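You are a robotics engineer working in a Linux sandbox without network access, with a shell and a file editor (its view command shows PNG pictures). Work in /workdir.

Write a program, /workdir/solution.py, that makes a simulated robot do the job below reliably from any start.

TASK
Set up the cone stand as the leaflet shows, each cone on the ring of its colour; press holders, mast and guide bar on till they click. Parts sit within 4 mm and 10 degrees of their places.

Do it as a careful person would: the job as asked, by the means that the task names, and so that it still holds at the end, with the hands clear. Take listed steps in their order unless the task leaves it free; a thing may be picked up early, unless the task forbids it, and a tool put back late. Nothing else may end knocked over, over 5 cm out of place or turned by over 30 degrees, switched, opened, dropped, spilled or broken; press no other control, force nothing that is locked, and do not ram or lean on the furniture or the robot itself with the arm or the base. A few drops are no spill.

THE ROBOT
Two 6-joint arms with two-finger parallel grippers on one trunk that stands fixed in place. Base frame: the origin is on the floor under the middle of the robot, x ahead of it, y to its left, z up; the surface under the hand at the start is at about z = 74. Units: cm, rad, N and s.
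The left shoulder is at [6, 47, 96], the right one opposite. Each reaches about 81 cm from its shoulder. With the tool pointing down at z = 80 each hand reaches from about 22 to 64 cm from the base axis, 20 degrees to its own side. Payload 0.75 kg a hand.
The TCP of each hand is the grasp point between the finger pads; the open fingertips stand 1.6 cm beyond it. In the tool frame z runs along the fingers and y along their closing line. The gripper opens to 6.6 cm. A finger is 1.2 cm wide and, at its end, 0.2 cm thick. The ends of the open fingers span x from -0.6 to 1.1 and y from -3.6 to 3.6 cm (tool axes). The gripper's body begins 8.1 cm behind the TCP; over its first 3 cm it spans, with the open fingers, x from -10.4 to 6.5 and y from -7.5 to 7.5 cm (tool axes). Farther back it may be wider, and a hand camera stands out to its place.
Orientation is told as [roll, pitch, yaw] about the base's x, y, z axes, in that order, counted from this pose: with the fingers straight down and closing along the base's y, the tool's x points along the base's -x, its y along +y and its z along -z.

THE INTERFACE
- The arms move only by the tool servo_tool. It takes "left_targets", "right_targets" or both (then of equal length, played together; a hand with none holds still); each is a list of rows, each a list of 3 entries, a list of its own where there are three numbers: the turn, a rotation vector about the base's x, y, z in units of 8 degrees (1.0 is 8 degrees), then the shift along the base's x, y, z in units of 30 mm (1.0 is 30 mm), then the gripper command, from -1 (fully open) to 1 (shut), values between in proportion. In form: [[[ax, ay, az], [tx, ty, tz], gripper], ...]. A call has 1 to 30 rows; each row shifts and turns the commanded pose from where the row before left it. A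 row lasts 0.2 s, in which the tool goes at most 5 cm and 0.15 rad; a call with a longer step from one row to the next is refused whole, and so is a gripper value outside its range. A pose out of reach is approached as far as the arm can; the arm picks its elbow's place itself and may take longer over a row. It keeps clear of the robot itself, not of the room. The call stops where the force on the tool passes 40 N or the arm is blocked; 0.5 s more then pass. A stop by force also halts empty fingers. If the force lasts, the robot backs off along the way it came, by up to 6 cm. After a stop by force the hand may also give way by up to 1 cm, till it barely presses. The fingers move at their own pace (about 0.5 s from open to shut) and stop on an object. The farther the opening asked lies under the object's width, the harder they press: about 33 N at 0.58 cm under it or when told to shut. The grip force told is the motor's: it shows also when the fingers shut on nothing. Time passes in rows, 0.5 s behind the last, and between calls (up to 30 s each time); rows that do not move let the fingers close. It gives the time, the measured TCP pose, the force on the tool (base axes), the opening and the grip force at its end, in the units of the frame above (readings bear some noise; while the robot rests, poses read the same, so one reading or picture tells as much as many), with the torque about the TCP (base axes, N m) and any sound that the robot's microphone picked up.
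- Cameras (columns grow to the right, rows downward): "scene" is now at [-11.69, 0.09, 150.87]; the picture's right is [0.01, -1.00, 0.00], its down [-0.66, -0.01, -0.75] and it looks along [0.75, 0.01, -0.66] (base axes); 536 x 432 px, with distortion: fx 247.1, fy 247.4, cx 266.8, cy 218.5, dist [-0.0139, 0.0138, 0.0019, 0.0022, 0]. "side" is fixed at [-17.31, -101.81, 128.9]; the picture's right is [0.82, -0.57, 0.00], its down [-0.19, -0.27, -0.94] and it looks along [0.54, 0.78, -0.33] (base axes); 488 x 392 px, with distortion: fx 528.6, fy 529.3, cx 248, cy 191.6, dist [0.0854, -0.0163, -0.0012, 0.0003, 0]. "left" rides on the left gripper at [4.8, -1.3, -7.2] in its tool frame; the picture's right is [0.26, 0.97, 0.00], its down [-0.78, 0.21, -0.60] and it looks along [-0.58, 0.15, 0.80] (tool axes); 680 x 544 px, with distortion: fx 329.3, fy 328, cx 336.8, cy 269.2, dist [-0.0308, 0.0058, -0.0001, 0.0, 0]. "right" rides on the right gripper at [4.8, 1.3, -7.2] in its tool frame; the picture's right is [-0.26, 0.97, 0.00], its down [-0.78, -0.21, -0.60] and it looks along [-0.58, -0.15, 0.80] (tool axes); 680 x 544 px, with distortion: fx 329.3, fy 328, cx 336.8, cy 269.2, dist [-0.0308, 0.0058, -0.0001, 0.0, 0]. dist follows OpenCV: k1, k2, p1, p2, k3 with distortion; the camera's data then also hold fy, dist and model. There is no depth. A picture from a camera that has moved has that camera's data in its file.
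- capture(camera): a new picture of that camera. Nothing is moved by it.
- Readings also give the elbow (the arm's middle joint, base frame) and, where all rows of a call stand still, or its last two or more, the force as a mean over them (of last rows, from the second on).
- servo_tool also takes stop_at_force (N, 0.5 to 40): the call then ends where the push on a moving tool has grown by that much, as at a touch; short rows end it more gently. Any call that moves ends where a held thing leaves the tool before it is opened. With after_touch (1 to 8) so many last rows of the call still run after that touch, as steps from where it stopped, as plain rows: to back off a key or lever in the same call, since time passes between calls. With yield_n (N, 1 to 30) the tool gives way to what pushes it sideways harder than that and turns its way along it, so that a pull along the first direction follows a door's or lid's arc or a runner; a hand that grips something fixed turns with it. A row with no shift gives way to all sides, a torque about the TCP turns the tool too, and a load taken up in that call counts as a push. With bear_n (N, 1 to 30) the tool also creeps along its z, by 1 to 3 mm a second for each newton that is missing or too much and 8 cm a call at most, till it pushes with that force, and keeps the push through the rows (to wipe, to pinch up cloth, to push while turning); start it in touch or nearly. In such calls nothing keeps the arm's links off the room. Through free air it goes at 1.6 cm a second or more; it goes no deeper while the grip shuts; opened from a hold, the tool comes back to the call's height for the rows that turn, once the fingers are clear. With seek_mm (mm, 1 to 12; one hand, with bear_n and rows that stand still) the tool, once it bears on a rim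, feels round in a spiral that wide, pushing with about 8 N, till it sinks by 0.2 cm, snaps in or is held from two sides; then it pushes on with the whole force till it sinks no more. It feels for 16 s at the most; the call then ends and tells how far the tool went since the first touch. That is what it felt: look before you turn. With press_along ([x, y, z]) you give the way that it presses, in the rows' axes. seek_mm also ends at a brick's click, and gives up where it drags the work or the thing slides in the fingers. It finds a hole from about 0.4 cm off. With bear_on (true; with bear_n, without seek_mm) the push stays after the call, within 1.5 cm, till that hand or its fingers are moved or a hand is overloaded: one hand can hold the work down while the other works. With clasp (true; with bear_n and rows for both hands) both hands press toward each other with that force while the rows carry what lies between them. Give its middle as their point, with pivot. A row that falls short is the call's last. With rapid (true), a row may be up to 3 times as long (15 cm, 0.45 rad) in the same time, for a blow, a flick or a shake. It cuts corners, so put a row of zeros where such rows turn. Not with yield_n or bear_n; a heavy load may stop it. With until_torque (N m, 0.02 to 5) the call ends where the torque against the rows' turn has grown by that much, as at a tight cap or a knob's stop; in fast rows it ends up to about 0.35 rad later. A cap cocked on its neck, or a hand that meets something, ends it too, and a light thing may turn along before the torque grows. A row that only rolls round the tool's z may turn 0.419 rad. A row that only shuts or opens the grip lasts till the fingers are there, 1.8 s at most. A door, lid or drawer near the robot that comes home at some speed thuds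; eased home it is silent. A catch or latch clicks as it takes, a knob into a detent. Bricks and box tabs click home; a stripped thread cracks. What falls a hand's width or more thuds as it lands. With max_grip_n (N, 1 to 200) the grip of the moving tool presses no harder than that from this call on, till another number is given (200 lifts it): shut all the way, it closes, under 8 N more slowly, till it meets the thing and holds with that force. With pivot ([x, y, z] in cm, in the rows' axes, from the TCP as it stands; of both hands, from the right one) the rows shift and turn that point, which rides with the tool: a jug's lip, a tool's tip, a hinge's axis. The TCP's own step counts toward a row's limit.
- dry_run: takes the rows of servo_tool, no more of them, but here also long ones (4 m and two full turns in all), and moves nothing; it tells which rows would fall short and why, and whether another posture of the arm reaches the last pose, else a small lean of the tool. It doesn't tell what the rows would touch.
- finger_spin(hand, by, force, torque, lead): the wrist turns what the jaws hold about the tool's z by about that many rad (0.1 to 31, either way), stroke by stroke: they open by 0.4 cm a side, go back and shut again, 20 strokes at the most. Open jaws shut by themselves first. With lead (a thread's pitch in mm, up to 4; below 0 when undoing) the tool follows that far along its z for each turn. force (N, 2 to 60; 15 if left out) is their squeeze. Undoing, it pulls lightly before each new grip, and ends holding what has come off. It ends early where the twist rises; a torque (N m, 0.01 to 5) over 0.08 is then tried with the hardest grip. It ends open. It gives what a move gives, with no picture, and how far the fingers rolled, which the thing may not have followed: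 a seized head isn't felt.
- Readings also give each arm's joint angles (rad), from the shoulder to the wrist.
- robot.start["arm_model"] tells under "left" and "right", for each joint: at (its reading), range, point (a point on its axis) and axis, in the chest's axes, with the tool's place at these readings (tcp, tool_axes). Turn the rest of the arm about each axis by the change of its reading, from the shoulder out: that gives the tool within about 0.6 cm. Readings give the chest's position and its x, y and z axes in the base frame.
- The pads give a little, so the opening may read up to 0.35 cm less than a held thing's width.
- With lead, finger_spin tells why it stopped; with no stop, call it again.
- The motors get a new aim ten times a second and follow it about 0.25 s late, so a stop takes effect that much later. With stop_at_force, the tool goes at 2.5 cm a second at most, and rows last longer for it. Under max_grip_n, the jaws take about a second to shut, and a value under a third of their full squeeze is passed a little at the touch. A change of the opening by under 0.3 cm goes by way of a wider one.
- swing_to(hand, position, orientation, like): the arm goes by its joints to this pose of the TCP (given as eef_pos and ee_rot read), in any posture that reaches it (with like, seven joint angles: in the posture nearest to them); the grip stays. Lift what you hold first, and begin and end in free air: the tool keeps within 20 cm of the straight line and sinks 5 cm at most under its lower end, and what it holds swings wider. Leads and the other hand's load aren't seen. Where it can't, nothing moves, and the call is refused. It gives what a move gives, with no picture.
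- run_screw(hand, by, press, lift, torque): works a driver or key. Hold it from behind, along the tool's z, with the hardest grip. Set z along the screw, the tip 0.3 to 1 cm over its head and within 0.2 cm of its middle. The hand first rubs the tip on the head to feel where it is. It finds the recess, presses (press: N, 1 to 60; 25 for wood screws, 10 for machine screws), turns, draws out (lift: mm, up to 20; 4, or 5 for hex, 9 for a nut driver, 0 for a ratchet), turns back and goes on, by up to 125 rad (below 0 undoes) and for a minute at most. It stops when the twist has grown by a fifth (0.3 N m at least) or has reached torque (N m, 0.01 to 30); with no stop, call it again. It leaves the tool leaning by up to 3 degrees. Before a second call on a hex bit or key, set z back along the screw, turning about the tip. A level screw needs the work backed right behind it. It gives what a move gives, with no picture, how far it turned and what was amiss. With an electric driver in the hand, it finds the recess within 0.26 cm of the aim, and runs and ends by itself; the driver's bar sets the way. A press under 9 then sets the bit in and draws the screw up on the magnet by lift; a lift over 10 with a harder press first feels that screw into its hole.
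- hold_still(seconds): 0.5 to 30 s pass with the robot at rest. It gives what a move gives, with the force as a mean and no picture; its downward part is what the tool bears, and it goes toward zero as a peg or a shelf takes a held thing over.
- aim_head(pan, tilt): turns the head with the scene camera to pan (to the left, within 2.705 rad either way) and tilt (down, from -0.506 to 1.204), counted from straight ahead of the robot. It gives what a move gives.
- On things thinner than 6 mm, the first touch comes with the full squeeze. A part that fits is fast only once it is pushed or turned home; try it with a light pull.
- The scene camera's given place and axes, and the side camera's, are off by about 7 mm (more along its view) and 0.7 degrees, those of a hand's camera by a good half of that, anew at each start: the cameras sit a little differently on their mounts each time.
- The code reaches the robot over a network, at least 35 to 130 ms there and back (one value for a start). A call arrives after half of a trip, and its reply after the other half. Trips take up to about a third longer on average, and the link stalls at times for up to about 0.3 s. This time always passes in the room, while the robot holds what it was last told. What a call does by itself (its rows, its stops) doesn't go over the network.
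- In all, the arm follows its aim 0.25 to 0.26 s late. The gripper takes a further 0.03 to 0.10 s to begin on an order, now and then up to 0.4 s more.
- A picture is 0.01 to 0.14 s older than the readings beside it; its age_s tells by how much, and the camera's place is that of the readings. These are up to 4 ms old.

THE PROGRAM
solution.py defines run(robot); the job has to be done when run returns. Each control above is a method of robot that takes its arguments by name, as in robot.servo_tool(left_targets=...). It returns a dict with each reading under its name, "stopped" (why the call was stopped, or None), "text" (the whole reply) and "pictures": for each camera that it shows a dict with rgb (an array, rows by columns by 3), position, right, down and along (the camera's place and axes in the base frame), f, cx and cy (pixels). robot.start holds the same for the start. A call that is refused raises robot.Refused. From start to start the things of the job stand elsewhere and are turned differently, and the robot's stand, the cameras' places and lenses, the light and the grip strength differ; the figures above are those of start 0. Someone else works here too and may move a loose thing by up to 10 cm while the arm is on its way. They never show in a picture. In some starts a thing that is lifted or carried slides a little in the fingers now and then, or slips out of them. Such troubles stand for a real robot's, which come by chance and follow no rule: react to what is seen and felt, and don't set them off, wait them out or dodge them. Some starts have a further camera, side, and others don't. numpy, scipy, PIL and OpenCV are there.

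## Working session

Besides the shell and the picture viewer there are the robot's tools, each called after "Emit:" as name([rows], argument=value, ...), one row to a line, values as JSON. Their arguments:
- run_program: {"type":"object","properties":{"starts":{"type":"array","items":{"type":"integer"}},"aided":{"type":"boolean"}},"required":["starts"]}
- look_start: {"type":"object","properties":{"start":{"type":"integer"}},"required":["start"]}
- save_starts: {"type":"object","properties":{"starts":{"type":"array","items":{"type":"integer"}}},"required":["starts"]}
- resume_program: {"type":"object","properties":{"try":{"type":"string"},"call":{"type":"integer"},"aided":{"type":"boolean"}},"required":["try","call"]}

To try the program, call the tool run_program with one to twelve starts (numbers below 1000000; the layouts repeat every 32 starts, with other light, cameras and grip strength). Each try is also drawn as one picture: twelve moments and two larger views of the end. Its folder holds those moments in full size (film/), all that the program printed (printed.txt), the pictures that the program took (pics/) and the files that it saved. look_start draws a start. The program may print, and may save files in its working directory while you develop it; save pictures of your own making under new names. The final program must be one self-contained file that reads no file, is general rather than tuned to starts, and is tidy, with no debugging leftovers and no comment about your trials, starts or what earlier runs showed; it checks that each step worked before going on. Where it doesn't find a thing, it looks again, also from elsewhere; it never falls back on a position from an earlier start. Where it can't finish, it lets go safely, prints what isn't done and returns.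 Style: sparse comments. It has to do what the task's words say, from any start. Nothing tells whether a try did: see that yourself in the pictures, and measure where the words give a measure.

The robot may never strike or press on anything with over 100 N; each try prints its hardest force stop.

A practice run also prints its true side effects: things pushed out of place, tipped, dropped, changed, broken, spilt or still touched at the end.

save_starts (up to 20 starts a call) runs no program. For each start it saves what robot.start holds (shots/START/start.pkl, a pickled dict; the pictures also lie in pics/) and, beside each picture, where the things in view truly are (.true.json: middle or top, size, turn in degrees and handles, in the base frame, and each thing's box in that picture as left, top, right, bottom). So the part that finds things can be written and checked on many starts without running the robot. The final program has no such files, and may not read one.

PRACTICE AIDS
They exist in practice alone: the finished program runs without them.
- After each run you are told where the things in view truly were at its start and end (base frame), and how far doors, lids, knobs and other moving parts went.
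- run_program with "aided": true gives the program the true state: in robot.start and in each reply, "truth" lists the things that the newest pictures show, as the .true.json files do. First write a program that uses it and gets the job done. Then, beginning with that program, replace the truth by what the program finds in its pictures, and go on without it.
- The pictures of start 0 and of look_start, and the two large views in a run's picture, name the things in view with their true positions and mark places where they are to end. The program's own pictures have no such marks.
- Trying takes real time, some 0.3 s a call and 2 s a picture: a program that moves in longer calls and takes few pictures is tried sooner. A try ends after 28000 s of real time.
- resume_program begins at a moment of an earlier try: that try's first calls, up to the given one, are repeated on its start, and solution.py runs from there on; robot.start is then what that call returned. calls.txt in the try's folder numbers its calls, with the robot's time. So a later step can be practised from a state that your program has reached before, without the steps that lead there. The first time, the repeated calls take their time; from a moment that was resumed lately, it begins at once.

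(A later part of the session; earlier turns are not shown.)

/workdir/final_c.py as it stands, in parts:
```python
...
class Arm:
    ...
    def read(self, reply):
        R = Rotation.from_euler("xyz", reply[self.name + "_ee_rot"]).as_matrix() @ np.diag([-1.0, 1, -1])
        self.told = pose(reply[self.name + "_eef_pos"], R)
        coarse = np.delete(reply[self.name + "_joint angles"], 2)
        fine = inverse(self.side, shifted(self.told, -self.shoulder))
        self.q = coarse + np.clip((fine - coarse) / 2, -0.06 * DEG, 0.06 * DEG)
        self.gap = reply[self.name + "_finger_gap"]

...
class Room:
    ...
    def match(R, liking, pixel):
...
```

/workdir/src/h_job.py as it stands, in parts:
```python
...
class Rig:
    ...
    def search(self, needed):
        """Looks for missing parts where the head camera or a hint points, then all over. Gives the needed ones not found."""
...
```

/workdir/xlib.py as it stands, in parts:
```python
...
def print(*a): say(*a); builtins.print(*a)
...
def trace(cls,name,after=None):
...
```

```bash
cd /workdir && cat src/e_space.py src/c_parts.py
```

```text
# ---------------------------------------------------------------- free space

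FAR = 3.0
TABLE = [Solid(both(300), both(300), (0, TABLE_Z))]
TRUNK = [Solid((-80, 18.5), both(70), (60, 83.5))] + [frustum(11, 8, 83, 97, y, 6) for y in both(47)]
WALL = [Solid(both(200), (69, 200), both(200))]
UNKNOWN = ([Solid(both(300), both(300), (0, BOARD_Z + 11))], pose())


def distances(bodies, P, reach):
    """Distance from each point to the nearest body (solids, pose), where that is under reach."""
    flat, reach = P.reshape(-1, 3), np.broadcast_to(reach, P.shape[:-1]).ravel()
    out = reach.astype(float)
    low, high = flat.min(0) - reach.max(), flat.max(0) + reach.max()
    for solids, T in bodies:
        middles, halves = apply(T, [s.middle for s in solids]), np.array([s.half for s in solids]) @ np.abs(T[:3, :3]).T
        least, most = (middles - halves).min(0) - 0.5, (middles + halves).max(0) + 0.5
        if (least > high).any() or (most < low).any():
            continue
        near = np.flatnonzero(flat[:, 2] - reach < most[2])
        near = near[(np.maximum(least - flat[near], flat[near] - most).max(1) < reach[near])]
        if len(near):
            local = apply(inv(T), flat[near])
            out[near] = np.minimum(out[near], np.min([s.distance(local) for s in solids], 0))
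    return out.reshape(P.shape[:-1])


def apart(A, radii, B, others):
    """Least gap between each set of balls in A (sets, balls, 3) and the balls B."""
    flat = A.reshape(-1, 3)
    gaps = [(cdist(some, B) - others).min(1) for some in np.array_split(flat, len(flat) // 4000 + 1)]
    return (np.concatenate(gaps).reshape(A.shape[:-1]) - radii).min(-1)


def stretch(a, b, step):
    return np.linspace(a, b, int(np.abs(b - a).max() / step) + 2)


class Room:
    """What stands where, and ways through it."""

    def __init__(self, errors, parts):
        self.errors, self.parts = errors, parts
        self.board = self.leaflet = None
        self.unsure = True
        self.random = np.random.default_rng(0)

    def obstacles(self, without=()):
        """What stands on the table and the board."""
        if self.board is None:
            return [([Solid((55, 150), both(60), (0, 101))], pose())]
        fixed = [(RESTS, self.board), (LEAFLET_SOLIDS, self.leaflet), (BASE_SOLIDS, self.errors.frame())]
        return fixed + [(p.kind.solids, p.T) for p in self.parts if p.known and p not in without]

    def bodies(self, without=(), wary=False):
        """Everything solid; if wary, also the space in which a missing part may be."""
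        furniture = [] if self.board is None else [([BOARD_SOLID], self.board), (WALL, self.board)]
        return [(TABLE, pose()), (TRUNK, pose())] + furniture + self.obstacles(without) + [UNKNOWN] * bool(wary and self.unsure)

    def ground(self, P):
        """Height of the table, the board or the base under points."""
        over = lambda T, solid: (np.abs(apply(inv(T), P)[..., :2]) < solid.half[:2]).all(-1)
        return np.select([over(self.errors.frame(), BASE_SOLIDS[0]), over(self.board, BOARD_SOLID)], [BASE_Z, BOARD_Z], TABLE_Z)

    def clearance(self, arm, q, gap, bodies, grip=None, shell=None, other=None):
        """Room (cm, FAR at most) round the arm at each row of q; other is the other arm's balls."""
        P, radii = arm.balls(q, gap, grip, shell)
        room = (distances(bodies, P, radii + FAR) - radii).min(1)
        return room if other is None else np.minimum(room, apart(P, radii, *other))

    def standing(self, arm, q=None):
        P, radii = arm.balls((arm.q if q is None else q)[None], arm.gap)
        return P[0], radii

    def route(self, arm, goal, margin):
        """Joint waypoints to goal that keep the margin, except where the two ends have less."""
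        load, other, ends = arm.load, self.standing(arm.other), np.array([arm.q, goal])
        grip, shell = (inv(load.local), load.kind.shell) if load else (None, None)
        bodies = self.bodies([load], self.clearance(arm, ends, arm.span, [UNKNOWN], grip, shell).min() > 0)
        room = lambda q: self.clearance(arm, q, arm.span, bodies, grip, shell, other)
        marks = lambda q: arm.balls(q, arm.gap, grip, shell)[0][:, ::6]
        end_room, end_marks = room(ends), marks(ends)

        def free(q):
            away = np.linalg.norm(marks(q)[:, None] - end_marks, axis=-1).min(-1)
            return room(q) >= np.minimum((end_room - 0.3 + 0.2 * away).min(1), margin)

        exits = arm.solve(np.concatenate([shifted(backed(arm.tool(ends), d * back), d * np.array(way)) for d in (4, 9, 15)
                                          for back, way in ((1, (0, 0, 0)), (0, EZ), (0.7, 0.7 * EZ), (0, (-0.8, 0, 0.6)))]))
        nodes, blocked, open_ways = ends, [], set()
        for width in (0, 0.15, 0.3, 0.5, 0.8):
            if width:
                share = self.random.uniform(-0.1, 1.1, (160, 1)).clip(0, 1)
                q = ends[0] + share * (ends[1] - ends[0]) + width * self.random.normal(size=(160, 6)) * [0.6, 1, 1, 1, 1, 1]
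                q = np.r_[exits, q] if len(nodes) == 2 else q
                q = q[(arm.ease(q) > 0) & (q[:, 2] > LOWEST[2] + 0.1 * margin)]
                nodes = np.r_[nodes, q[free(q)][:55]] if len(q) else nodes
            spots = np.c_[marks(nodes).reshape(len(nodes), -1) / 3, 6 * nodes]
            cost = np.linalg.norm(spots[:, None] - spots, axis=-1) + 3
            for _ in range(60):
                for a, b in blocked:
                    cost[a, b] = cost[b, a] = np.inf
                before = dijkstra(cost, indices=1, return_predecessors=True)[1]
                if before[0] < 0:
                    break
                chain = [0]
                while chain[-1] != 1:
                    chain.append(before[chain[-1]])
                for a, b in zip(chain, chain[1:]):
                    if (a, b) not in open_ways and not free(stretch(nodes[a], nodes[b], 0.025)).all():
                        blocked.append((a, b))
                        break
                    open_ways.add((a, b))
                else:
                    return nodes[chain]
        return None


# ---------------------------------------------------------------- parts and the ways to grip them

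PINCH, FINGERTIP = np.array([[0.29, 0, 0.7], [0.29, 0, 1.6]])


class Kind:
    """A kind of part. Grips are tool poses in the part's frame, turns its symmetries, rests the ways it may lie."""

    def __init__(self, solids, shell, middle, width, length, turns, entry, openings, rests, pinches, clicks=True, leeway=0.25):
        self.solids, self.shell, self.middle = solids, shell, np.array(middle, float)
        self.width, self.length, self.entry, self.clicks, self.leeway = width, length, entry, clicks, leeway
        self.turns, self.round = pose(R=about(2, np.arange(turns) * 2 * np.pi / turns)), turns > 2
        self.wide, self.narrow = openings
        self.rests = [(about(2, heading * DEG) @ about(1, tilt * DEG) @ about(2, roll * DEG), liking)
                      for headings, tilt, roll, liking in rests for heading in headings]
        points, ways, closings, likings = (np.array(a * 2, float) for a in map(list, zip(*pinches)))
        closings[len(pinches):] *= -1
        likings[len(pinches):] -= 0.5 * self.round
        R = np.stack([np.cross(closings, ways), closings, ways], -1)
        self.grips, self.likings = pose(points - R @ PINCH, R), likings
        self.firm, self.steady = self.is_firm(self.grips), self.is_steady(self.grips)

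    def is_firm(self, grip):
        """Whether the pads, and not just the tips, are on the part."""
        return np.min([s.distance(grip[..., :3, 3] + grip[..., :3, :3] @ PINCH) for s in self.solids], 0) < self.leeway

    def is_steady(self, grip):
        """Whether a firm grip is also so near the axis that the part won't swing when it is pressed on."""
        return self.is_firm(grip) & (np.linalg.norm(grip[..., :2, 3] + grip[..., :2, :3] @ PINCH, axis=-1) < 4.3)

    def differ(self, A, B):
        """The angle between two turns of the part, its symmetries aside."""
        if self.round:
            return angle(A[:, 2], B[:, 2])
        return min(np.linalg.norm(turn_of(A @ T[:3, :3] @ B.T)) for T in self.turns)


def round_pinch(height, slant, liking, heading=0, short=0.0):
    """A pinch on the axis, or so far short of it; slant (degrees) is the fingers' angle from straight down it."""
    R = about(2, heading * DEG)
    return height * EZ - short * R @ EX, R @ about(1, -slant * DEG) @ -EZ, R @ EY, liking


def mast_pinches():
    return [round_pinch(z, slant, -((z - 11) / 8) ** 2 - ((slant - 65) / 60) ** 2 - 3 * short, heading, short)
            for z in (9, 11.5, 14, 16.5, 19) for heading in range(0, 180, 15)
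            for slants, short in (((35, 45, 55, 65, 75, 90, 110), 0), ((55, 70, 90), 0.5)) for slant in slants]


def bar_pinches():
    pinches = [([0, 0, 2.1], -EZ, EX, -3)]
    for y in (0, 2.6, -2.6, 3.4, -3.4, 6.4, -6.4, 10.2, -10.2):
        for slant in range(-70, 71, 10):
            way, liking = about(0, slant * DEG) @ -EZ, -0.3 * abs(y) - abs(slant) / 200
            pinches += [([0, y, 1.25 if y else 1.1], way, EX, liking), ([0, y, 1.25 if y else 0.45], -way, EX, liking - 1)]
            if slant % 20 == 0:
                across = about(2, slant * DEG) @ EX
                pinches.append(([0, y, 1.25], across, EZ, liking - 2) if y else ([-0.3, 0, 0.85], across, EZ, liking - 1.5))
    return pinches


HOLDER_KIND = Kind(
    solids=[frustum(2.4, 2.4, 0, 0.28), frustum(1.93, 1.45, 0.28, 4.2)],
    shell=balls(np.r_[ring(2, 0.3, n=10), ring(1.3, 2.2, n=6), ring(1.1, 3.8, n=6)], 0.45),
    middle=[0, 0, 1.9], width=3.6, length=5.5, turns=24, entry=PIN_HEIGHT, openings=(5.8, 5.0),
    rests=[([0], 0, 0, 1), (range(0, 360, 45), 15, 0, 0.96), (range(0, 360, 30), 29, 0, 0.96),
           (range(0, 360, 15), 103.5, 0, 0.88), ([0], 180, 0, 0.92)],
    pinches=[round_pinch(2.2, slant, -((slant - 33) / 35) ** 2)
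             for slant in (0, 15, 25, 35, 42, 49, 56, 65, 90, 115, 140, 170)])

CONE_KIND = Kind(
    solids=[frustum(2.35, 2.35, 0, 0.8), frustum(2.82, 1.92, 0.8, 9.9), frustum(1.15, 1.05, 9.9, 10.6)],
    shell=balls(np.concatenate([ring(2.2 - 0.1 * z, z, n=9) for z in (0.6, 3, 5.5, 8, 10)]), 0.65),
    middle=[0, 0, 4.9], width=4.8, length=11, turns=24, entry=3.9, openings=(6.6, 6.2), clicks=False,
    rests=[([0], 0, 0, 1), (range(0, 360, 45), 16, 0, 0.92), (range(0, 360, 10), 95.7, 0, 0.98)]
    + [(range(0, 360, 20), lean, 0, 0.86) for lean in (42, 68, 120)],
    pinches=[round_pinch(z, slant, -((z - 6.3) / 3.5) ** 2 - ((slant - 50) / 70) ** 2)
             for z in (3.5, 5, 6.5, 8.3) for slant in (0, 20, 35, 45, 55, 65, 75, 85, 100, 112, 122, 131, 140)])

MAST_KIND = Kind(
    solids=[frustum(0.8, 0.8, 0, 3.7), frustum(0.5, 0.5, 3.7, MAST_LENGTH)],
    shell=balls(np.linspace(0.5, MAST_LENGTH - 0.5, 20)[:, None] * EZ, 0.7),
    middle=[0, 0, MAST_LENGTH / 2], width=1.2, length=MAST_LENGTH, turns=2, entry=FOOT_LENGTH, openings=(3.4, 3.0),
    rests=[(range(0, 360, 4), 90, 90, 1)], pinches=mast_pinches(), leeway=0.6)

BAR_KIND = Kind(
    solids=[Solid(both(0.8), both(1.5), (0, 1.65)), Solid(both(0.65), both(13), (0.85, 1.65))],
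    shell=np.r_[balls(np.linspace(-12.5, 12.5, 20)[:, None] * EY + 1.2 * EZ, 0.6), balls(block([0], both(0.8), [0.6]), 0.8)],
    middle=[0, 0, 1.2], width=1.4, length=26, turns=2, entry=TIP_LENGTH, openings=(3.6, 3.4),
    rests=[(range(0, 180, 5), 0, 0, 1), (range(0, 180, 5), 180, 0, 0.97), (range(0, 360, 5), 90, 0, 0.9)],
    pinches=bar_pinches())


class Part:
    """A thing to be fitted. Its pose is kept in the frame of what bears it: a hand, the base or the room."""

    def __init__(self, name, kind, pieces, look):
        self.name, self.kind, self.pieces, self.look = name, kind, pieces, look
        self.bearer = self.local = self.cov = self.seat = self.viewer = self.hint = None
        self.fitted, self.mishaps = False, 0

    @property
    def known(self):
        return self.local is not None

    @property
    def T(self):
        return self.local if self.bearer is None else self.bearer.frame() @ self.local

    @property
    def middle(self):
        return apply(self.T, self.kind.middle)

    @property
    def loose(self):
        return self.known and self.bearer is None

    def put(self, T, bearer=None):
        self.bearer, self.local = bearer, T if bearer is None else inv(bearer.frame()) @ T

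    def blur(self, shift, twist):
        """Adds doubt (cm, degrees) about the middle; cov is that of the origin, in the part's own axes."""
        more = moved_cov(np.linalg.inv(spread(shift, twist)), -self.kind.middle)
        self.cov = more if self.cov is None else self.cov + more

    def suspect(self, T):
        """Notes the place under that pose as one to look at while the part is missing."""
        self.hint = apply(T, self.kind.shell[:, :3]) * [1, 1, 0] + (BOARD_Z + 1) * EZ

    def forget(self):
        if self.known:
            self.suspect(self.T)
        self.bearer = self.local = self.cov = None
        self.fitted = False
```

```bash
cd /workdir && cat src/g_find.py; cat r186.py rep.py
```

```text
# ---------------------------------------------------------------- finding things anywhere in a picture

BOARD_COLOUR = np.array([175, 140, 106])
LACKS = {"yellow": (-0.15, -0.05, 1), "green": (1, 0.5, 0.92), "red": (0.15, 0.93, 1), "blue": (1, 0.58, 0.08)}


def grown(mask, pixels):
    return cv2.dilate(mask, cv2.getStructuringElement(cv2.MORPH_ELLIPSE, (2 * int(pixels) + 1,) * 2))


def leaflet_mask(view, T, look):
    """Masks the leaflet, but not a cone before it: a patch of that look which is too big to be print."""
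    mask = view.paint(view.blank(), LEAFLET_BODY, T)
    scale = min(view.K[0, 0] / np.linalg.norm(apply(T, 4 * EZ) - view.eye), 20)
    for colour in [colour for colour in COLOURS if look in (colour, "odd")]:
        patches = ((view.likeness(colour) > 0.5) & (view.blocked == 0)).astype(np.uint8)
        cores = cv2.distanceTransform(cv2.medianBlur(patches, 3), cv2.DIST_L2, 3) > 1.5 * scale
        mask[cv2.distanceTransform((~cores).astype(np.uint8), cv2.DIST_L2, 3) < 2.8 * scale] = 0
    return mask


def likeness_at(view, look, X):
    uv = view.project(X)
    return sample(view.likeness(look), uv) * view.open_at(uv)


def guess_base(view):
    """The pose in which the base's four colour rings, each with white round it, best match the picture."""
    step = 0.4
    xs, ys = np.arange(24, 82, step), np.arange(-45, 45, step)
    grid = np.stack([*np.meshgrid(xs, ys, indexing="ij"), np.full((len(xs), len(ys)), BASE_Z)], -1)
    plan, radius = np.log(sample(view.rgb, view.project(grid)) + 6), np.hypot(*np.mgrid[-11:12, -11:12]) * step

    def mean(image, inner, outer):
        band = ((radius > inner) & (radius < outer)).astype(np.float32)
        return cv2.filter2D(image, -1, band / band.sum())

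    lack = mean(plan, 3.7, 4.4) - mean(plan, 2.4, 3.1)
    white = mean(likeness_at(view, "white", grid), 3.7, 4.4) * soft(np.linalg.norm(lack, axis=-1), 0.02, 0.15)
    rings = {colour: white * soft(unit(lack) @ unit(np.array(LACKS[colour])), 0.85, 0.97) for colour in COLOURS}
    best = 1.1, None
    for yaw in np.arange(-180, 180, 2) * DEG:
        total = sum(np.roll(rings[colour], np.round([y * np.sin(yaw) / step, -y * np.cos(yaw) / step]).astype(int), (0, 1))
                    for colour, y in PIN_Y.items())
        total = cv2.GaussianBlur(total, (0, 0), 1.5)
        if total.max() > best[0]:
            best = total.max(), pose(grid.reshape(-1, 3)[total.argmax()], about(2, yaw))
    return best[1]


def colour_gain(view, board):
    """Gains that give the bare board its usual colour in this camera."""
    uv = view.project(apply(board, block(np.arange(-13, 14.0), np.r_[-29:-16, 17:30], [0])))
    uv = uv[view.open_at(uv)]
    if len(uv) < 100:
        return view.gain
    colours = sample(view.rgb, uv[None])[0]
    colours = colours[np.abs(np.log(colours + 6) - np.median(np.log(colours + 6), 0)).max(1) < 0.2]
    return view.gain * BOARD_COLOUR / np.median(colours, 0) if len(colours) > 60 else view.gain


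def find_board(view, base):
    """The board that the base stands on."""
    T = base @ pose([-5.5, 0, BOARD_Z - BASE_Z])
    fit = fit_model(view, BOARD, T, spread((2, 2, 0.05), (0.1, 0.1, 3)), [(BASE_BODY, base)], (12, 8, 5, 3, 2))
    return fit.T if fit.support > 0.6 and np.linalg.norm(between(T, fit.T)[:3]) > 2 else T


def find_leaflet(view, board):
    """The leaflet's pose, by its white face against the table."""
    x, y, yaw = (a.ravel() for a in np.meshgrid(np.arange(12, 45, 1.5), np.arange(-30, 31, 1.5), np.arange(-40, 41, 5) * DEG))
    T = board @ pose(np.c_[x, y, np.full(len(x), TABLE_Z - BOARD_Z)], about(2, yaw) @ about(1, LEAFLET_LEAN))
    rim = lambda d: np.r_[block([0], np.linspace(-18, 18, 7), (d, 29.7 - d)), block([0], both(21 - d), (4, 11, 18, 25))]
    inside, outside = (likeness_at(view, "white", apply(T, rim(d))).mean(1) for d in (1, -2))
    best = np.argmax(inside - outside)
    if inside[best] - outside[best] < 0.2:
        raise Trouble("the leaflet wasn't found")
    return fit_model(view, LEAFLET, T[best], spread((2, 2, 0.1), (0.3, 1, 5)), (), (6, 4, 2)).T


def filled(view, pieces, T, others):
    """How much of a model's visible face has its look."""
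    X, _, K = outline(view, pieces, T, others)
    shares = []
    for k in np.unique(K):
        look = pieces[k].look
        if look in COLOURS + ("dark",):
            inner = apply(T, 0.6 * X[K == k] + 0.4 * pieces[k].points.mean(0))
            inner = inner[in_sight(view, inner, [([p for p in pieces if p.look != look], T), *others])]
            shares += list(sample(view.likeness(look), view.project(inner)[None])[0]) if len(inner) else []
    return np.mean(shares) if len(shares) > 8 else 0.5


def hub_shown(view, T, others):
    """How much of the outline of the bar's hub meets an edge; it tells which side is up."""
    X, N, K = outline(view, BAR, T, others)
    if np.sum(K == 0) < 25:
        return np.nan
    offset, quality = find_edges(view, BAR, K, view.project(apply(T, X)), N, 2)
    return np.mean(((quality > 0.15) & (np.abs(offset) < 1.2))[K == 0])


def lengthwise(view, pieces, T, others, axis, within=1.5):
    """How well a slender part's outline meets the edges, and the share of its ends and marks that do."""
    X, N, K = outline(view, pieces, T, others)
    if len(X) < 10:
        return 0, np.nan
    uv = view.project(apply(T, X))
    offset, quality = find_edges(view, pieces, K, uv, N, int(within) + 1)
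    met = (quality > 0.15) & (np.abs(offset) < within + np.array([p.shiny for p in pieces])[K])
    across = np.abs((unit(view.project(apply(T, X + axis)) - uv) * N).sum(1)) > 0.6
    marks = across | np.array([np.ptp(p.points @ axis) < 3.5 for p in pieces])[K]
    return (met - 0.5) @ (1 + 2 * marks), met[marks].mean() if marks.sum() >= 12 else np.nan


def likely_slides(view, pieces, T, others, axis):
    """The few places along its own length at which a slender part is most likely to be."""
    slides = np.arange(-8, 8.1, 0.25)
    worth, chosen = np.array([lengthwise(view, pieces, T @ pose(d * axis), others, axis, 4)[0] for d in slides]), []
    for d in slides[np.argsort(-worth)]:
        if len(chosen) < 3 and all(abs(d - other) > 1.1 for other in chosen):
            chosen.append(d)
    return [T @ pose(d * axis) for d in chosen]


def coverage(view, cone):
    """Gives a measure (square cm) of how well a pose near the cone's covers what has its colour."""
    small, cut = view.patch(cone.middle, 14, 7)
    evidence = cut((view.likeness(cone.look) * 1.35 - 0.35) * (view.blocked == 0)) / 7 ** 2
    thread, foot = cone.pieces[:2]

    def cover(T):
        shape = small.paint(small.blank(), [thread], T)
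        if apply(inv(T), view.eye)[2] < 0:
            small.paint(shape, [foot], T, 0)
        return np.sum(evidence * shape)

    return cover


def swung(T, pinch, swing):
    """A held part's pose after it has turned between the pads."""
    return pinch @ pose(R=about(1, swing * DEG)) @ inv(pinch) @ T


def likely_holds(T, pinch, cover):
    """The few poses to which a cone is most likely to have slid and swung between the pads."""
    across, height, chosen = unit(np.cross(T[:3, 2], pinch[:3, 1])), apply(inv(T), pinch[:3, 3])[2], []
    holds = [swung(shifted(T, (height - z) * T[:3, 2] + aside * across), pinch, swing)
             for z in np.arange(0.5, 11.1, 0.75) for aside in (-0.9, 0, 0.9) for swing in range(-56, 57, 8)]
    for hold in sorted(holds, key=cover, reverse=True)[:60]:
        if len(chosen) < 4 and all(np.linalg.norm(between(hold, other) * [1, 1, 1, 6, 6, 6]) > 1.7 for other in chosen):
            chosen.append(hold)
    return chosen


def foot_shown(view, T, others):
    """Above 0 if the mast's dark foot shows at the end where T has it, below 0 if it must be at the other."""
    votes = 0
    for sign, S in ((1, T), (-1, T @ END_FOR_END)):
        X = apply(S, np.r_[1.4:3.1:0.4, 5:7.1:0.5][:, None] * EZ)
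        if view.depth(X).min() > 3 and in_sight(view, X, others).all():
            end, tube = np.median(sample(view.likeness("level"), view.project(X).reshape(2, -1, 2)), 1)
            votes += sign * np.clip(tube - end - 0.35, -0.4, 0.4)
    return votes


def foot_turn(view, T, others):
    """How far the mast is turned about its own axis from T. Its oblong foot shows that only aslant from the collar."""
    if not 0.45 < unit(apply(inv(T), view.eye))[2] < 0.9:
        return 0
    foot, turns, scores = MAST[:2], np.arange(0, 180, 6) * DEG, []
    for S in T @ pose(R=about(2, turns)):
        cov = moved_cov(np.linalg.inv(spread(0.25, (1, 1, 2), S[:3, :3])), -FOOT_LENGTH * S[:3, 2])
        S = fit_model(view, foot, S, np.linalg.inv(cov), others, (7, 4, 2)).T
        X, N, K = outline(view, foot, S, others, 2.0)
        if np.sum(K == 0) < 24 or np.sum(K == 1) < 10:
            return 0
        offset, quality = find_edges(view, foot, K, view.project(apply(S, X)), N, 3)
        scores.append(np.mean(((quality > 0.15) * np.exp(-(offset - np.median(offset[K == 1])) ** 2 / 1.3))[K == 0]))
    scores = np.array(scores) - 0.08 * (np.abs(np.sin(turns)) > 0.4)
    return np.angle(np.exp((scores - scores.max()) / 0.025 + 2j * turns).sum()) / 2 if scores.max() > 0.68 else 0


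def marked(view, pieces, T):
    """From -1 to 1: whether the holes that face the camera show."""
    shown = []
    for piece in pieces:
        if piece.look == "darker":
            middle = piece.points.mean(0)
            sizes = 0.5, 1.25 + 0.3 / np.ptp(piece.points[:, 0])
            inner, outer = (view.project(apply(T, middle + k * (piece.points - middle))) for k in sizes)
            if unit(view.eye - apply(T, middle)) @ T[:3, :3] @ piece.facing > 0.3 and view.open_at(outer).all():
                inner, outer = (sample(view.likeness("level"), uv[None]).mean() for uv in (inner, outer))
                shown.append(2 * soft(outer - inner, 0.05, 0.3) - 1)
    return np.mean(shown) if shown else 0.0


def resting(room, part, R, eye, sight):
    """The pose with this turn in which the part has its middle on a line of sight and lies on the ground."""
    P, height = (np.concatenate([p.points for p in part.pieces]) - part.kind.middle) @ R.T, BOARD_Z + 2
    for _ in range(3):
        middle = eye + sight * (height - eye[2]) / min(sight[2], -1e-3)
        height = (room.ground(middle + P) - P[:, 2]).max()
    middle = eye + sight * (height - eye[2]) / min(sight[2], -1e-3)
    return pose(middle - R @ part.kind.middle, R)


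def match_shape(view, room, part, evidence, spot):
    """The poses, with their likings, in which a part that rests near a spot best covers the evidence."""
    kind = part.kind
    body = [p for p in part.pieces if p.facing is None and p.look != "grey"]
    small, cut = view.patch(spot, 1.05 * kind.length + 1, min(45 / kind.length + 1.5, 7))
    evidence = cut(evidence)
    placed = lambda R, pixel: resting(room, part, R, view.eye, small.rays(pixel)[0])

    def match(R, liking, pixel):
        shape = cv2.erode(small.paint(small.blank(), body, placed(R, pixel)), np.ones((2, 2)))
        u, v, w, h = cv2.boundingRect(shape)
        if not w:
            return -np.inf, 0, R, liking, pixel
        sums = cv2.matchTemplate(evidence, shape[v:v + h, u:u + w].astype(np.float32), cv2.TM_CCORR)
        _, most, _, at = cv2.minMaxLoc(sums)
        return most * liking, most / shape.sum(), R, liking, pixel + np.array(at) - [u, v]

    score, chosen = lambda trial: trial[0], []
    for trial in sorted((match(R, liking, small.project(spot)) for R, liking in kind.rests), key=score, reverse=True):
        alike = sum(abs(trial[2][2, 2] - other[2][2, 2]) < 0.02 for other in chosen)
        if (len(chosen) < 5 or alike < 3) and all(kind.differ(trial[2], other[2]) > 0.24 for other in chosen):
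            chosen.append(trial)
    if not kind.round:
        places = lambda R, pixel: small.project(apply(placed(R, pixel), kind.shell[3:17:2, :3]))
        chosen = [max((match(R, liking, place) for place in places(R, pixel)), key=score) for _, _, R, liking, pixel in chosen]
    chosen = [max((match(about(2, a * DEG) @ R, liking, pixel) for a in (-3.5, -1.7, 0, 1.7, 3.5)), key=score)
              for _, _, R, liking, pixel in chosen]
    most = max(map(score, chosen))
    return [(placed(R, pixel), liking) for covered, share, R, liking, pixel in chosen if covered > 0.7 * most and share > 0.25]


def find_part(view, room, part, others, unseen, count=1):
    """Fits of a part wherever it lies in the picture, best first. unseen masks what tells nothing."""
    kind, found = part.kind, []
    evidence = (view.likeness(part.look) * 1.7 - 0.7) * (unseen == 0)
    scale = view.K[0, 0] / (view.eye[2] - BOARD_Z)
    peaks = cv2.GaussianBlur(evidence, (0, 0), kind.width * scale / 4)
    for _ in range(count + 3):
        _, most, _, at = cv2.minMaxLoc(peaks)
        if most < 0.25 or sum(fit.support > 0.65 for fit in found) >= count:
            break
        fits = []
        for T, liking in match_shape(view, room, part, evidence, view.at_height(at, BOARD_Z + kind.width / 2)[0]):
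            cov = moved_cov(np.linalg.inv(spread((1, 1, 0.4 if kind.round else 1), 7)), -T[:3, :3] @ kind.middle)
            fit = fit_model(view, part.pieces, T, np.linalg.inv(cov), others, (np.clip(scale, 4, 14), 5, 3, 2, 2))
            if fit.count > 12 and fit.support > 0.45 and filled(view, part.pieces, fit.T, others) > 0.45:
                liking *= 0.5 if kind is MAST_KIND and foot_shown(view, fit.T, others) < 0 else 1
                fits.append(((fit.support + 0.1 * marked(view, part.pieces, fit.T)) * liking * fit.count ** 0.3, fit))
        cv2.circle(peaks, at, int(max(kind.width, 5) * scale * 0.6), 0, -1)
        if fits:
            found.append(max(fits, key=lambda pair: pair[0])[1])
            taken = grown(view.paint(view.blank(), part.pieces, found[-1].T), 0.5 * scale + 1) > 0
            peaks[taken], evidence[taken] = 0, np.minimum(evidence[taken], 0)
    return sorted(found, key=lambda fit: -fit.support * fit.count ** 0.3)


def find_clues(view, unseen):
    """Points on the table round each patch that is unlike wood, the largest patch first."""
    odd = cv2.morphologyEx(((view.likeness("odd") > 0.5) & (unseen == 0)).astype(np.uint8), cv2.MORPH_CLOSE, np.ones((3, 3)))
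    _, labels, stats, _ = cv2.connectedComponentsWithStats(odd)
    clues = []
    for k in 1 + np.argsort(-stats[1:, cv2.CC_STAT_AREA]):
        pixels = np.argwhere(labels == k)[:, ::-1]
        if len(pixels) >= 14:
            clues.append(view.at_height(pixels[np.random.default_rng(0).permutation(len(pixels))[:24]], BOARD_Z + 2))
    return clues
from rep import *
run='037_start186'; L=log(run); M=pickle.load(open(f'runs/{run}/moves.pkl','rb')); ims=[]
for i in (1,2,10,11,12,13):
    l=L[i]; T=l['parts'][5]
    print(i,'green est',None if T is None else (apply(T,[0,0,5.3]).round(1),T[:3,2].round(2)),'true',[(t['centre'],t['tilt']) for t in l['truth'] if 'overlock' in t['name'] and t['centre'][1]>25 and t['centre'][0]<55])
j,arm,v=rig_at(L,11,0,False); g=j.cones[1]
C=pose(np.array([43.2,29.8,74.0])+[.7,.33,0])
for m in [m for m in M if m['side']==arm.side and L[11]['call']<m['call']<=L[12]['call']]:
    P,r=arm.balls(m['q'][None],5.8); hb=hand_balls(-1,5.8); r[:len(hb)]=hb[:,3]
    d=distances([(g.kind.solids,C)],P[0],19)-r; W=arm.tool(m['q'])
    print(m['call'],'tool',W[:3,3].round(1),'miss',np.degrees(m['miss']).round(1),f'cone {d.min():.1f}',apply(inv(W),P[0,d.argmin()]).round(1),'cone top in tool',apply(inv(W)@C,[0,0,10.6]).round(1),'axis',(inv(W)@C)[:3,2].round(2))
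for i in (1,10,11):
    j,arm,v=rig_at(L,i+0,0,False); ims.append(show(v,[(p.pieces,p.T) for p in j.parts if p.known],.9))
mont(ims,'v/a.png',3)
# replays logged looks
from fake import *
def rig_at(L,i,n=0,prev=True):
    l=L[i]; j=Job(Fake(n)); s=L[i-1] if prev else l
    j.errors.x=s['x'].copy(); j.errors.cov=s['cov'].copy(); j.room.board=l['board']; j.room.leaflet=l['leaflet']; j.base_touched=True
    for a,(q,gap,T,m) in zip(j.arms,l['arms']): a.q=q; a.gap=gap; a.mount=m
    arm=getattr(j,l['cam']); 
    if prev and np.abs(arm.q-s['arms'][arm.side>0][0]).max()>.12: j.errors.moved_far(arm)
    for p,T in zip(j.parts,l['parts']):
        if T is None: continue
        loc=inv(l['B'])@T; p.put(T); p.blur(.2,2)
        if p.kind.round and abs(loc[0,3])<.3 and abs(loc[2,3])<.5 and min(abs(loc[1,3]-y) for y in PIN_Y.values())<.3 and loc[2,2]>.9999: p.bearer=j.errors; p.local=loc; p.fitted=True
    v=logview(l); v.T=arm.tool()@arm.mount
    return j,arm,v
```

```bash
cd /workdir && ls runs | tr '\n' ' ' | cut -c1-3000; echo; head -50 runs/037_start186/trace.txt | cut -c1-220; cat mk.sh; cat fall.sh
```

```text
003_start4 004_start0 005_start25 005_start5 006_start25 007_start0 008_start0 009_start0 009_start25 010_start0 011_start25 012_start25 013_start0 013_start14 013_start29 013_start4 014_start1 014_start11 014_start14 014_start17 014_start20 014_start28 014_start3 014_start5 014_start6 014_start9 015_start0 016_start0 017_start0 018_start0 019_start0 020_start14 021_start0 021_start14 022_start14 022_start15 022_start29 022_start4 023_start14 023_start15 023_start26 023_start6 024_start1 024_start17 024_start28 024_start29 024_start4 024_start8 025_start10 025_start11 025_start13 025_start2 025_start20 025_start21 025_start24 025_start3 025_start31 025_start5 025_start7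 025_start9 026_start3 027_start35 027_start38 027_start44 027_start47 027_start48 027_start50 027_start51 027_start54 027_start55 027_start58 027_start59 027_start62 028_start64 028_start65 028_start67 028_start72 028_start78 028_start81 028_start82 028_start87 028_start88 028_start89 028_start92 028_start93 029_start0 029_start1 029_start15 029_start20 030_start10 030_start14 030_start17 030_start2 030_start28 030_start3 030_start6 030_start9 031_start100 031_start101 031_start102 031_start103 031_start105 031_start106 031_start107 031_start110 031_start112 031_start124 031_start129 031_start131 032_start102 032_start107 032_start110 032_start131 033_start132 033_start133 033_start134 033_start135 033_start136 033_start137 033_start138 033_start139 033_start140 033_start141 033_start142 033_start143 034_start144 034_start145 034_start146 034_start147 034_start148 034_start149 034_start150 034_start151 034_start152 034_start153 034_start154 034_start155 035_start156 035_start157 035_start158 035_start159 035_start160 035_start161 035_start162 035_start163 035_start164 035_start165 035_start166 035_start179 036_start157 037_start180 037_start181 037_start182 037_start183 037_start184 037_start185 037_start186 037_start187 038_start192 038_start194 038_start196 038_start198 038_start200 038_start204 038_start206 038_start209 039_start210 039_start211 039_start212 039_start213 039_start214 039_start215 039_start216 039_start217 039_start218 039_start219 039_start220 039_start221 

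[0 t0 r0] find_base 
  look 0 scene
  look 1 left base True 1.28 1.0  0.2s
  look 2 left base True 0.02 0.2  0.1s
  look 3 right base True 0.9 2.1  0.2s
      new hol true [40.0, 12.9, 77.4] tilt 0/0 err [0.94 0.29 0.08]
      new yel true [61.8, -33.2, 80.6] tilt 0/0 err [0.62 0.21 0.11]
  look 4 right base True 0.25 0.3  0.1s
[13 t39 r50] search 
  look 5 scene
  look 6 right base True 0.05 0.1 yel+0.80 0.2s
      new red true [49.4, -35.2, 80.6] tilt 0/0 err [0.84 0.28 0.05]
  look 7 right base True 0.05 0.1 hol+0.84 0.1s
      new hol true [38.9, 20.4, 77.4] tilt 0/0 err [0.86 0.33 0.07]
      new mas true [42.5, -4.4, 76.6] tilt 90/91 err [ 0.9   0.39 -0.26]
  look 8 right base True 0.03 0.0 yel+0.87 red+0.89 0.2s
      new hol true [31.0, -35.1, 76.9] tilt 25/26 err [0.85 0.32 0.16]
      new hol true [37.0, -27.0, 77.4] tilt 0/1 err [0.78 0.29 0.12]
  look 9 right base True 0.04 0.1 hol+0.92 hol+0.88 yel+0.85 red+0.96 0.4s
  look 10 left base True 0.26 0.2 hol+0.88 hol+0.92 mas+0.96 0.3s
      new blu true [61.3, 21.5, 80.6] tilt 0/0 err [0.61 0.33 0.01]
    choose_grip a holder: 5.41 left pinch [-0.   0.   2.2] z [-0.55 -0.15 -0.82] toolz [-0.57 -0.12 -0.81]
[27 t76 r95] take left a holder
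  look 11 left base None 0.0 0.0 hol+0.88 hol+0.80 mas+0.72 1.0s
        hol true [38.9, 20.4, 77.4] tilt 0/0 err [0.63 0.28 0.02] base [53.0, -4.5] -90.0 err [0.74 0.33]
    slide left: F [0.7, -1.7, 2.2] gap 5.8
    slide left: F [4.0, -0.9, 12.0] gap 5.8
Trouble: the hand didn't get to a holder
    choose_grip a holder: 5.67 left pinch [-0.  -0.   2.2] z [-0.11  0.41 -0.91] toolz [-0.08  0.41 -0.91]
[35 t98 r116] take left a holder
  look 12 left base None 0.0 0.0 hol+0.88 0.1s
        hol true [38.9, 20.4, 77.4] tilt 0/0 err [0.64 0.37 0.02] base [53.0, -4.5] -90.0 err [0.74 0.33]
    slide left: F [-0.1, 0.1, -0.1] gap 5.8
    slide left: F [2.4, -1.4, -0.9] gap 5.8
    slide left: F [2.0, -1.2, 0.0] gap 3.5
  look 13 left base None 0.0 0.0 hol+0.83 0.1s
        hol true [39.0, 20.4, 81.8] tilt 0/0 err [0.67 0.34 0.08] base [53.0, -4.5] -90.0 err [0.74 0.33]
[45 t123 r138] insert left a holder
  look 14 left base True 0.03 0.1 hol+0.81 0.2s
        hol true [53.2, 7.8, 85.8] tilt 2/2 err [ 0.74  0.32 -0.02] base [53.0, -4.5] -90.0 err [0.75 0.33]
    slide left: F [-3.0, 4.0, 0.1] gap 3.5 off [-0.08  0.04  5.1 ] true [52.9, 7.5, 84.7] tilt 0/0 err [ 0.75  0.37 -0.  ] base [53.0, -4.5] -90.0 err [0.75 0.33]
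    lower left a holder: F [1.2, -0.6, -0.7] gap 3.5 off [-0.02  0.04  3.15] true [53.0, 7.5, 82.8] tilt 1/1 err [ 0.74  0.35 -0.05] base [53.0, -4.5] -90.0 err [0.75 0.33]
  look 15 left base True 0.0 0.0 hol+0.87 0.2s
        hol true [53.0, 7.5, 82.8] tilt 1/1 err [ 0.73  0.36 -0.04] base [53.0, -4.5] -90.0 err [0.76 0.36]
    slide left: F [-2.8, 3.5, 2.7] gap 3.5 off [ 0.04 -0.07  0.67] true [53.0, 7.5, 80.2] tilt 1/0 err [0.77 0.3  0.07] base [53.0, -4.5] -90.0 err [0.76 0.36]
    >> heard snap stopped None
    push 4: F [1.8, -2.1, 8.0] moved [-0.03  0.03 -0.64]
    press left a holder left: F [1.8, -2.1, 8.0] gap 3.5 off [ 0.02 -0.04  0.03] true [53.0, 7.5, 79.7] tilt 1/0 err [ 0.74  0.32 -0.07] base [53.0, -4.5] -90.0 err [0.76 0.36]
    slide left: F [0.7, -0.7, 0.0] gap 5.01
    choose_grip a holder: 5.40 right pinch [-0.   0.   2.2] z [-0.37  0.21 -0.91] toolz [-0.39  0.19 -0.9 ]
#!/bin/bash
# mk.sh -> traced build; mk.sh final -> plain build
if [ "$1" = final ]; then cat src/*.py > solution.py; else cat src/*.py xlib.py $1 > solution.py; fi
python3 -c "import ast;ast.parse(open('solution.py').read())"
#!/bin/bash
export OMP_NUM_THREADS=1 OPENBLAS_NUM_THREADS=1
timeout 560 python3 fake.py $(seq -s, 0 2 31) $1 > v/f0.txt 2>&1 & timeout 560 python3 fake.py $(seq -s, 1 2 31) $1 > v/f1.txt 2>&1; wait; cat v/f0.txt v/f1.txt | grep '^[0-9]' | sort -n | sed 's/hol://g' | cut -c1-230 | head -34
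```

```bash
cd /workdir && cat fake.py | cut -c1-260; cat src/f_plan.py | sed -n 1,208p | grep -n "def plan_view" 
```

```text
# kinematic stand-in: checks the planning and the job's logic on all layouts
from dev import *
import types, traceback, warnings; warnings.simplefilter("ignore")
LEAF={0:(17,2,-1),4:(14.5,-1.1,-2),6:(18.1,.4,-9),11:(16,6.3,7),14:(17.4,-1.7,8),17:(13.4,-10.8,5),28:(14.1,-1.4,2),29:(13.1,-.2,0),8:(17.5,3,-10),24:(15,-4.5,6),31:(15.5,-10.6,-1),27:(15.5,.3,4),13:(17.5,-1.9,6),2:(16,0,0)}
def truth_poses(n,seed):
    T=things(n); rng=np.random.default_rng(n*10+seed)
    b=[t for t in T if t['name']=='stand base'][0]['centre']; B=pose([b[0],b[1],77.5]); board=pose([b[0]-5.5,b[1],75.3])
    out=[]
    for t in sorted([t for t in T if t['name']=='cone holder'],key=lambda t:-t['centre'][1]):
        c=np.array(t['centre']); l=c-board[:3,3]; e=np.abs(l[:2])-[15,31]
        d=np.array([np.sign(l[0]),0,0]) if e[0]>e[1] else np.array([0,np.sign(l[1]),0])
        R=turn(np.cross(EZ,d)*t['tilt']*DEG); out.append(pose(c-R@[0,0,2.1],R))
    C=sorted([t for t in T if t['name']=='overlock cone'],key=lambda t:-t['centre'][1]); assert len(C)==4 and len(out)==4,(n,len(C),len(out))
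    if seed%2: C=[C[1],C[0],C[3],C[2]]
    for t in (C[2],C[0],C[3],C[1]):
        R=max((about(2,(t['yaw']+s)*DEG)@about(1,t['tilt']*DEG) for s in (-90,90)),key=lambda R:(R[:2,2]@((t['centre']-board[:3,3])[:2]/[15**2,31**2]))*(1 if seed<2 else rng.normal())); out.append(pose(np.array(t['centre'])-R@[0,0,5.3],R))
    t=[t for t in T if t['name']=='stand mast'][0]; R=about(0,np.pi/2); out.append(pose(np.array(t['centre'])-R@[0,0,12.6],R))
    t=[t for t in T if t['name']=='guide bar'][0]; R=about(2,(t['yaw']+90)*DEG)@about(1,t['tilt']*DEG); out.append(pose(np.array(t['centre'])-R@[0,0,.85],R))
    lf=[t for t in T if 'cone' in t['name'] and t['size'][0]>35 and 'board' not in t['name']]
    x,y,a=LEAF.get(n,(15,0,0)); leaf=pose([b[0]+x,b[1]+y,74],about(2,a*DEG)@about(1,LEAFLET_LEAN))
    if lf:
        R=about(2,(lf[0]['yaw']+90)*DEG); leaf=pose(np.r_[lf[0]['centre'][:2],74]-9.65*R[:,0],R@about(1,LEAFLET_LEAN))
    return B,board,leaf,out
class Fake:
    Refused=Exception
    def __init__(s,n): s.start=start(n); s.state=dict(s.start); s.rows=0; s.worst=(9,''); s.tag=''
    def servo_tool(s,**k):
        job=s.job; name='left' if 'left_targets' in k else 'right'; arm=getattr(job,name); st=s.state; rows=k[name+'_targets']
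        T=s.cmd[name]; qs=[]
        for r,t,g in rows:
            T=nudge(T,np.r_[np.array(t)*3,np.array(r)*8*DEG]); qs.append(inverse(arm.side,T))
        s.cmd[name]=T; s.rows+=len(rows)+3; q=qs[-1]; W=shifted(T,arm.shoulder); gap=3.3*(1-g)
        if gap<.1:
            for p in job.parts:
                if p is arm.load or p.known and min(x.distance(apply(inv(p.T),apply(W,PINCH))) for x in p.kind.solids)<.8: gap={HOLDER_KIND:3.4,CONE_KIND:4.3,MAST_KIND:.9,BAR_KIND:1.2}[p.kind]
        st.update({name+'_eef_pos':W[:3,3],name+'_ee_rot':Rotation.from_matrix(W[:3,:3]@np.diag([-1.,1,-1])).as_euler('xyz'),name+'_joint angles':np.insert(q,2,0),name+'_finger_gap':gap,'stopped':None,'heard':None})
        load=arm.load; room=job.room; u=room.unsure; room.unsure=False
        P,rad=arm.balls(np.array(qs),gap); hb=hand_balls(arm.side,gap); rad[:len(hb)]=hb[:,3]
        near=[p for p in job.parts if p.known and (p is load or p.bearer is arm.other or gap>.1 and arm.opening==0 and p is job.current)]
        c=(distances(room.bodies(near),P,rad+3)-rad).min(); o=room.standing(arm.other); c2=apart(P,rad,*o).min()+.5
        room.unsure=u
        if min(c,c2)<s.worst[0]: s.worst=(round(float(min(c,c2)),2),s.tag+(' arm' if c2<c else ''))
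        return dict(st)
class FakeJob(Job):
    def __init__(s,n,seed):
        r=Fake(n); super().__init__(r); r.job=s; s.truth=truth_poses(n,seed); r.cmd={}; s.notes=[]
        for a in s.arms:
            v=View(r.start['pictures'][a.name]); a.mount=inv(a.told)@v.read; a.q=PARKED.copy(); a.aim=a.q.copy(); r.cmd[a.name]=forward(a.side,a.q)[0]; a.play=0*a.play; a.sag=0*a.sag; SAG_BY_LEVER[:]=0; a.learn_drive=lambda *x:0
            W=shifted(r.cmd[a.name],a.shoulder)
            r.state.update({a.name+'_eef_pos':W[:3,3],a.name+'_ee_rot':Rotation.from_matrix(W[:3,:3]@np.diag([-1.,1,-1])).as_euler('xyz'),a.name+'_joint angles':np.insert(a.q,2,0)})
    def calibrate(s,a): pass
    def find_base(s):
        B,s.room.board,s.room.leaflet,_=s.truth; s.errors.place_base(B,0,0)
    def search(s,needed):
        for p,T in zip(s.parts,s.truth[3]):
            if not p.known: p.put(T); p.blur(.3,3)
        s.room.unsure=False
    def identify(s,*a): pass
    def review(s): return True
    def press(s,arm,part,eye):
        s.slide(arm,s.raised(part,0))
        if part.kind.clicks: arm.heard.append('snap')
        return s.clicked()
    def measure(s,*a): return True
    def look(s,arm,*w): return types.SimpleNamespace(base=True,found={p:True for p in s.parts})
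    def choose_grip(s,part):
        r=super().choose_grip(part); nm=part.name.split()[1][:3]
        s.notes.append(f'{nm}:{r[1].name[0].upper()}{r[0]:.1f}' if r else nm+':NONE'); return r
    def enter(s,arm,part):
        if part.kind is BAR_KIND or part.kind is MAST_KIND:
            g=inv(part.local); s.notes.append(f"[{apply(g,PINCH)[1+(part.kind is MAST_KIND)]:.0f}{'x' if abs(g[2,1])>.9 else ''},{np.degrees(angle(g[:3,2],-EZ)):.0f},e{arm.ease(arm.solve(s.raised(part,1))):.1f}]")
        return super().enter(arm,part)
def tagged(name,note=None):
    f=getattr(Job,name)
    def g(s,*a,**k):
        old=s.robot.tag; s.robot.tag=name+' '+' '.join(x.name for x in a if hasattr(x,'name'))
        try:
            r=f(s,*a,**k)
            if note and r is not False: s.notes.append(note)
            return r
        except Trouble: raise
        except Exception: traceback.print_exc(limit=-3); sys.exit(1)
        finally: s.robot.tag=old
    setattr(FakeJob,name,g)
tagged('take');tagged('insert');tagged('hand_over','HAND');tagged('set_down','DOWN');tagged('watch');tagged('park');tagged('step')
if __name__=='__main__':
    ns=[int(a) for a in sys.argv[1].split(',')] if len(sys.argv)>1 and sys.argv[1]!='all' else range(32); seed=int(sys.argv[2]) if len(sys.argv)>2 else 0
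    for n in ns:
        t0=time.process_time(); j=FakeJob(n,seed); import dev; dev.print=lambda *a,**k: j.notes.append('!'+str(a[-1]).replace(' ','_')); j.work(); j.finish()
        print(n,j.truth[0][:2,3],'OK  ' if all(p.fitted for p in j.parts) else 'FAIL',' '.join(j.notes),'|',j.robot.worst,f'sim {j.robot.rows*.2:.0f} cpu {time.process_time()-t0:.0f}',flush=True)
177:def plan_view(room, arm, points, distance, along, insist=1.0, later=None):
```

```bash
cd /workdir && cat > unk.py <<'E'
import glob,re,sys
for f in sorted(glob.glob('runs/0[23]*/trace.txt')):
    run=f.split('/')[1]
    if int(run[:3])<25: continue
    t=open(f).read().split('\n')
    k=next((i for i,l in enumerate(t) if re.search(r'\] take ',l)),None)
    if k is None: continue
    news=[re.match(r'\s+new (\w+)',l).group(1) for l in t[:k] if re.match(r'\s+new ',l)]
    looks=sum(bool(re.match(r'\s+look \d+ (left|right)',l)) for l in t[:k])
    miss=[n for n in ('yel','gre','red','blu','mas','gui') if n not in news]+['hol']*(4-news.count('hol'))
    searches=sum('] search' in l for l in t)
    if not any('find_base' in l for l in t[:k]): continue
    n=int(run.split('start')[1]); print(run,n%32,'looks',looks,'searches',searches,'MISSING' if miss else '',*miss)
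E
python3 unk.py 2>&1 | awk '{print}' | grep MISSING; python3 unk.py | wc -l; python3 unk.py | awk '{s+=$4} END {print s/NR}'; sed -n 177,208p src/f_plan.py
```

```text
025_start10 10 looks 8 searches 2 MISSING mas
025_start7 7 looks 8 searches 2 MISSING gre
027_start35 3 looks 6 searches 3 MISSING red
027_start47 15 looks 11 searches 2 MISSING blu
028_start65 1 looks 9 searches 5 MISSING blu
028_start67 3 looks 8 searches 2 MISSING blu
028_start78 14 looks 10 searches 2 MISSING gui
028_start89 25 looks 11 searches 2 MISSING blu
029_start1 1 looks 7 searches 5 MISSING blu
030_start28 28 looks 6 searches 5 MISSING yel
033_start143 15 looks 10 searches 2 MISSING blu
036_start157 29 looks 9 searches 3 MISSING gui hol hol hol hol
037_start186 26 looks 9 searches 10 MISSING gre gui
038_start194 2 looks 6 searches 2 MISSING yel
81
8.76543
def plan_view(room, arm, points, distance, along, insist=1.0, later=None):
    """Joints from which the hand camera sees the points, from about that far and along about that direction.

    later are joints that the other arm will go to meanwhile."""
    target, eye = points.mean(0), arm.mount[:3, 3]
    sight = arm.mount[:3, :3] @ unit(np.array([0, -0.3, 1]))
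    heading, tilt, roll, scale = (a.ravel() for a in np.meshgrid(
        np.arange(0, 360, 15), np.arange(0, 91, 15), (0, 60, -60, 120, -120, 180), (0.85, 1, 1.25, 1.6)))
    R = about(2, heading * DEG) @ about(1, np.pi - tilt * DEG) @ about(2, roll * DEG)
    tools = pose(target - (R @ (eye + (distance * scale)[:, None] * sight)[..., None])[..., 0], R)
    q = arm.solve(tools)
    scores = np.minimum(arm.ease(q), 0.6) + 2 * insist * (R @ sight) @ unit(along) - 2 * np.abs(np.log(scale))
    scores = np.where(arm.ease(q) > 0.1, scores - 0.08 * np.abs(q - arm.q).sum(1), -np.inf)
    chosen = [i for i, in best_first(scores, 500)]
    if not chosen:
        return None
    tools, q, scores = tools[chosen], q[chosen], scores[chosen]
    other = room.standing(arm.other)
    clear = np.minimum(room.clearance(arm, q, arm.span, room.bodies(wary=later is None), other=other),
                       room.clearance(arm, q, arm.span, [], other=room.standing(arm.other, later)))
    if clear.max() < 1.5:
        return None
    tools, q, scores = (a[clear >= min(clear.max(), 2.2)] for a in (tools, q, scores))
    local, eyes = apply(inv(tools), points), apply(tools, [eye])
    C = apply(inv(arm.mount), local)
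    seen = (np.abs(C[..., :2]) < C[..., 2:] * [0.9, 0.7]).all(-1)
    for piece in finger_model(arm.span)[1]:
        seen &= ~piece.hides(eye, local.reshape(-1, 3), 0.2).reshape(seen.shape)
    rays = points[:, None] + unit(eyes - points)[:, :, None] * np.r_[1.8:8:1.0, 8.5:0.8 * distance:1.5][:, None]
    seen &= distances(room.bodies(), rays, 0.5).min(-1) > 0.05
    seen &= apart(rays.reshape(seen.size, -1, 3), 0, other[0], other[1] - 0.3).reshape(seen.shape) > 0
    return q[np.argmax(scores + 5 * seen.mean(1))]
```

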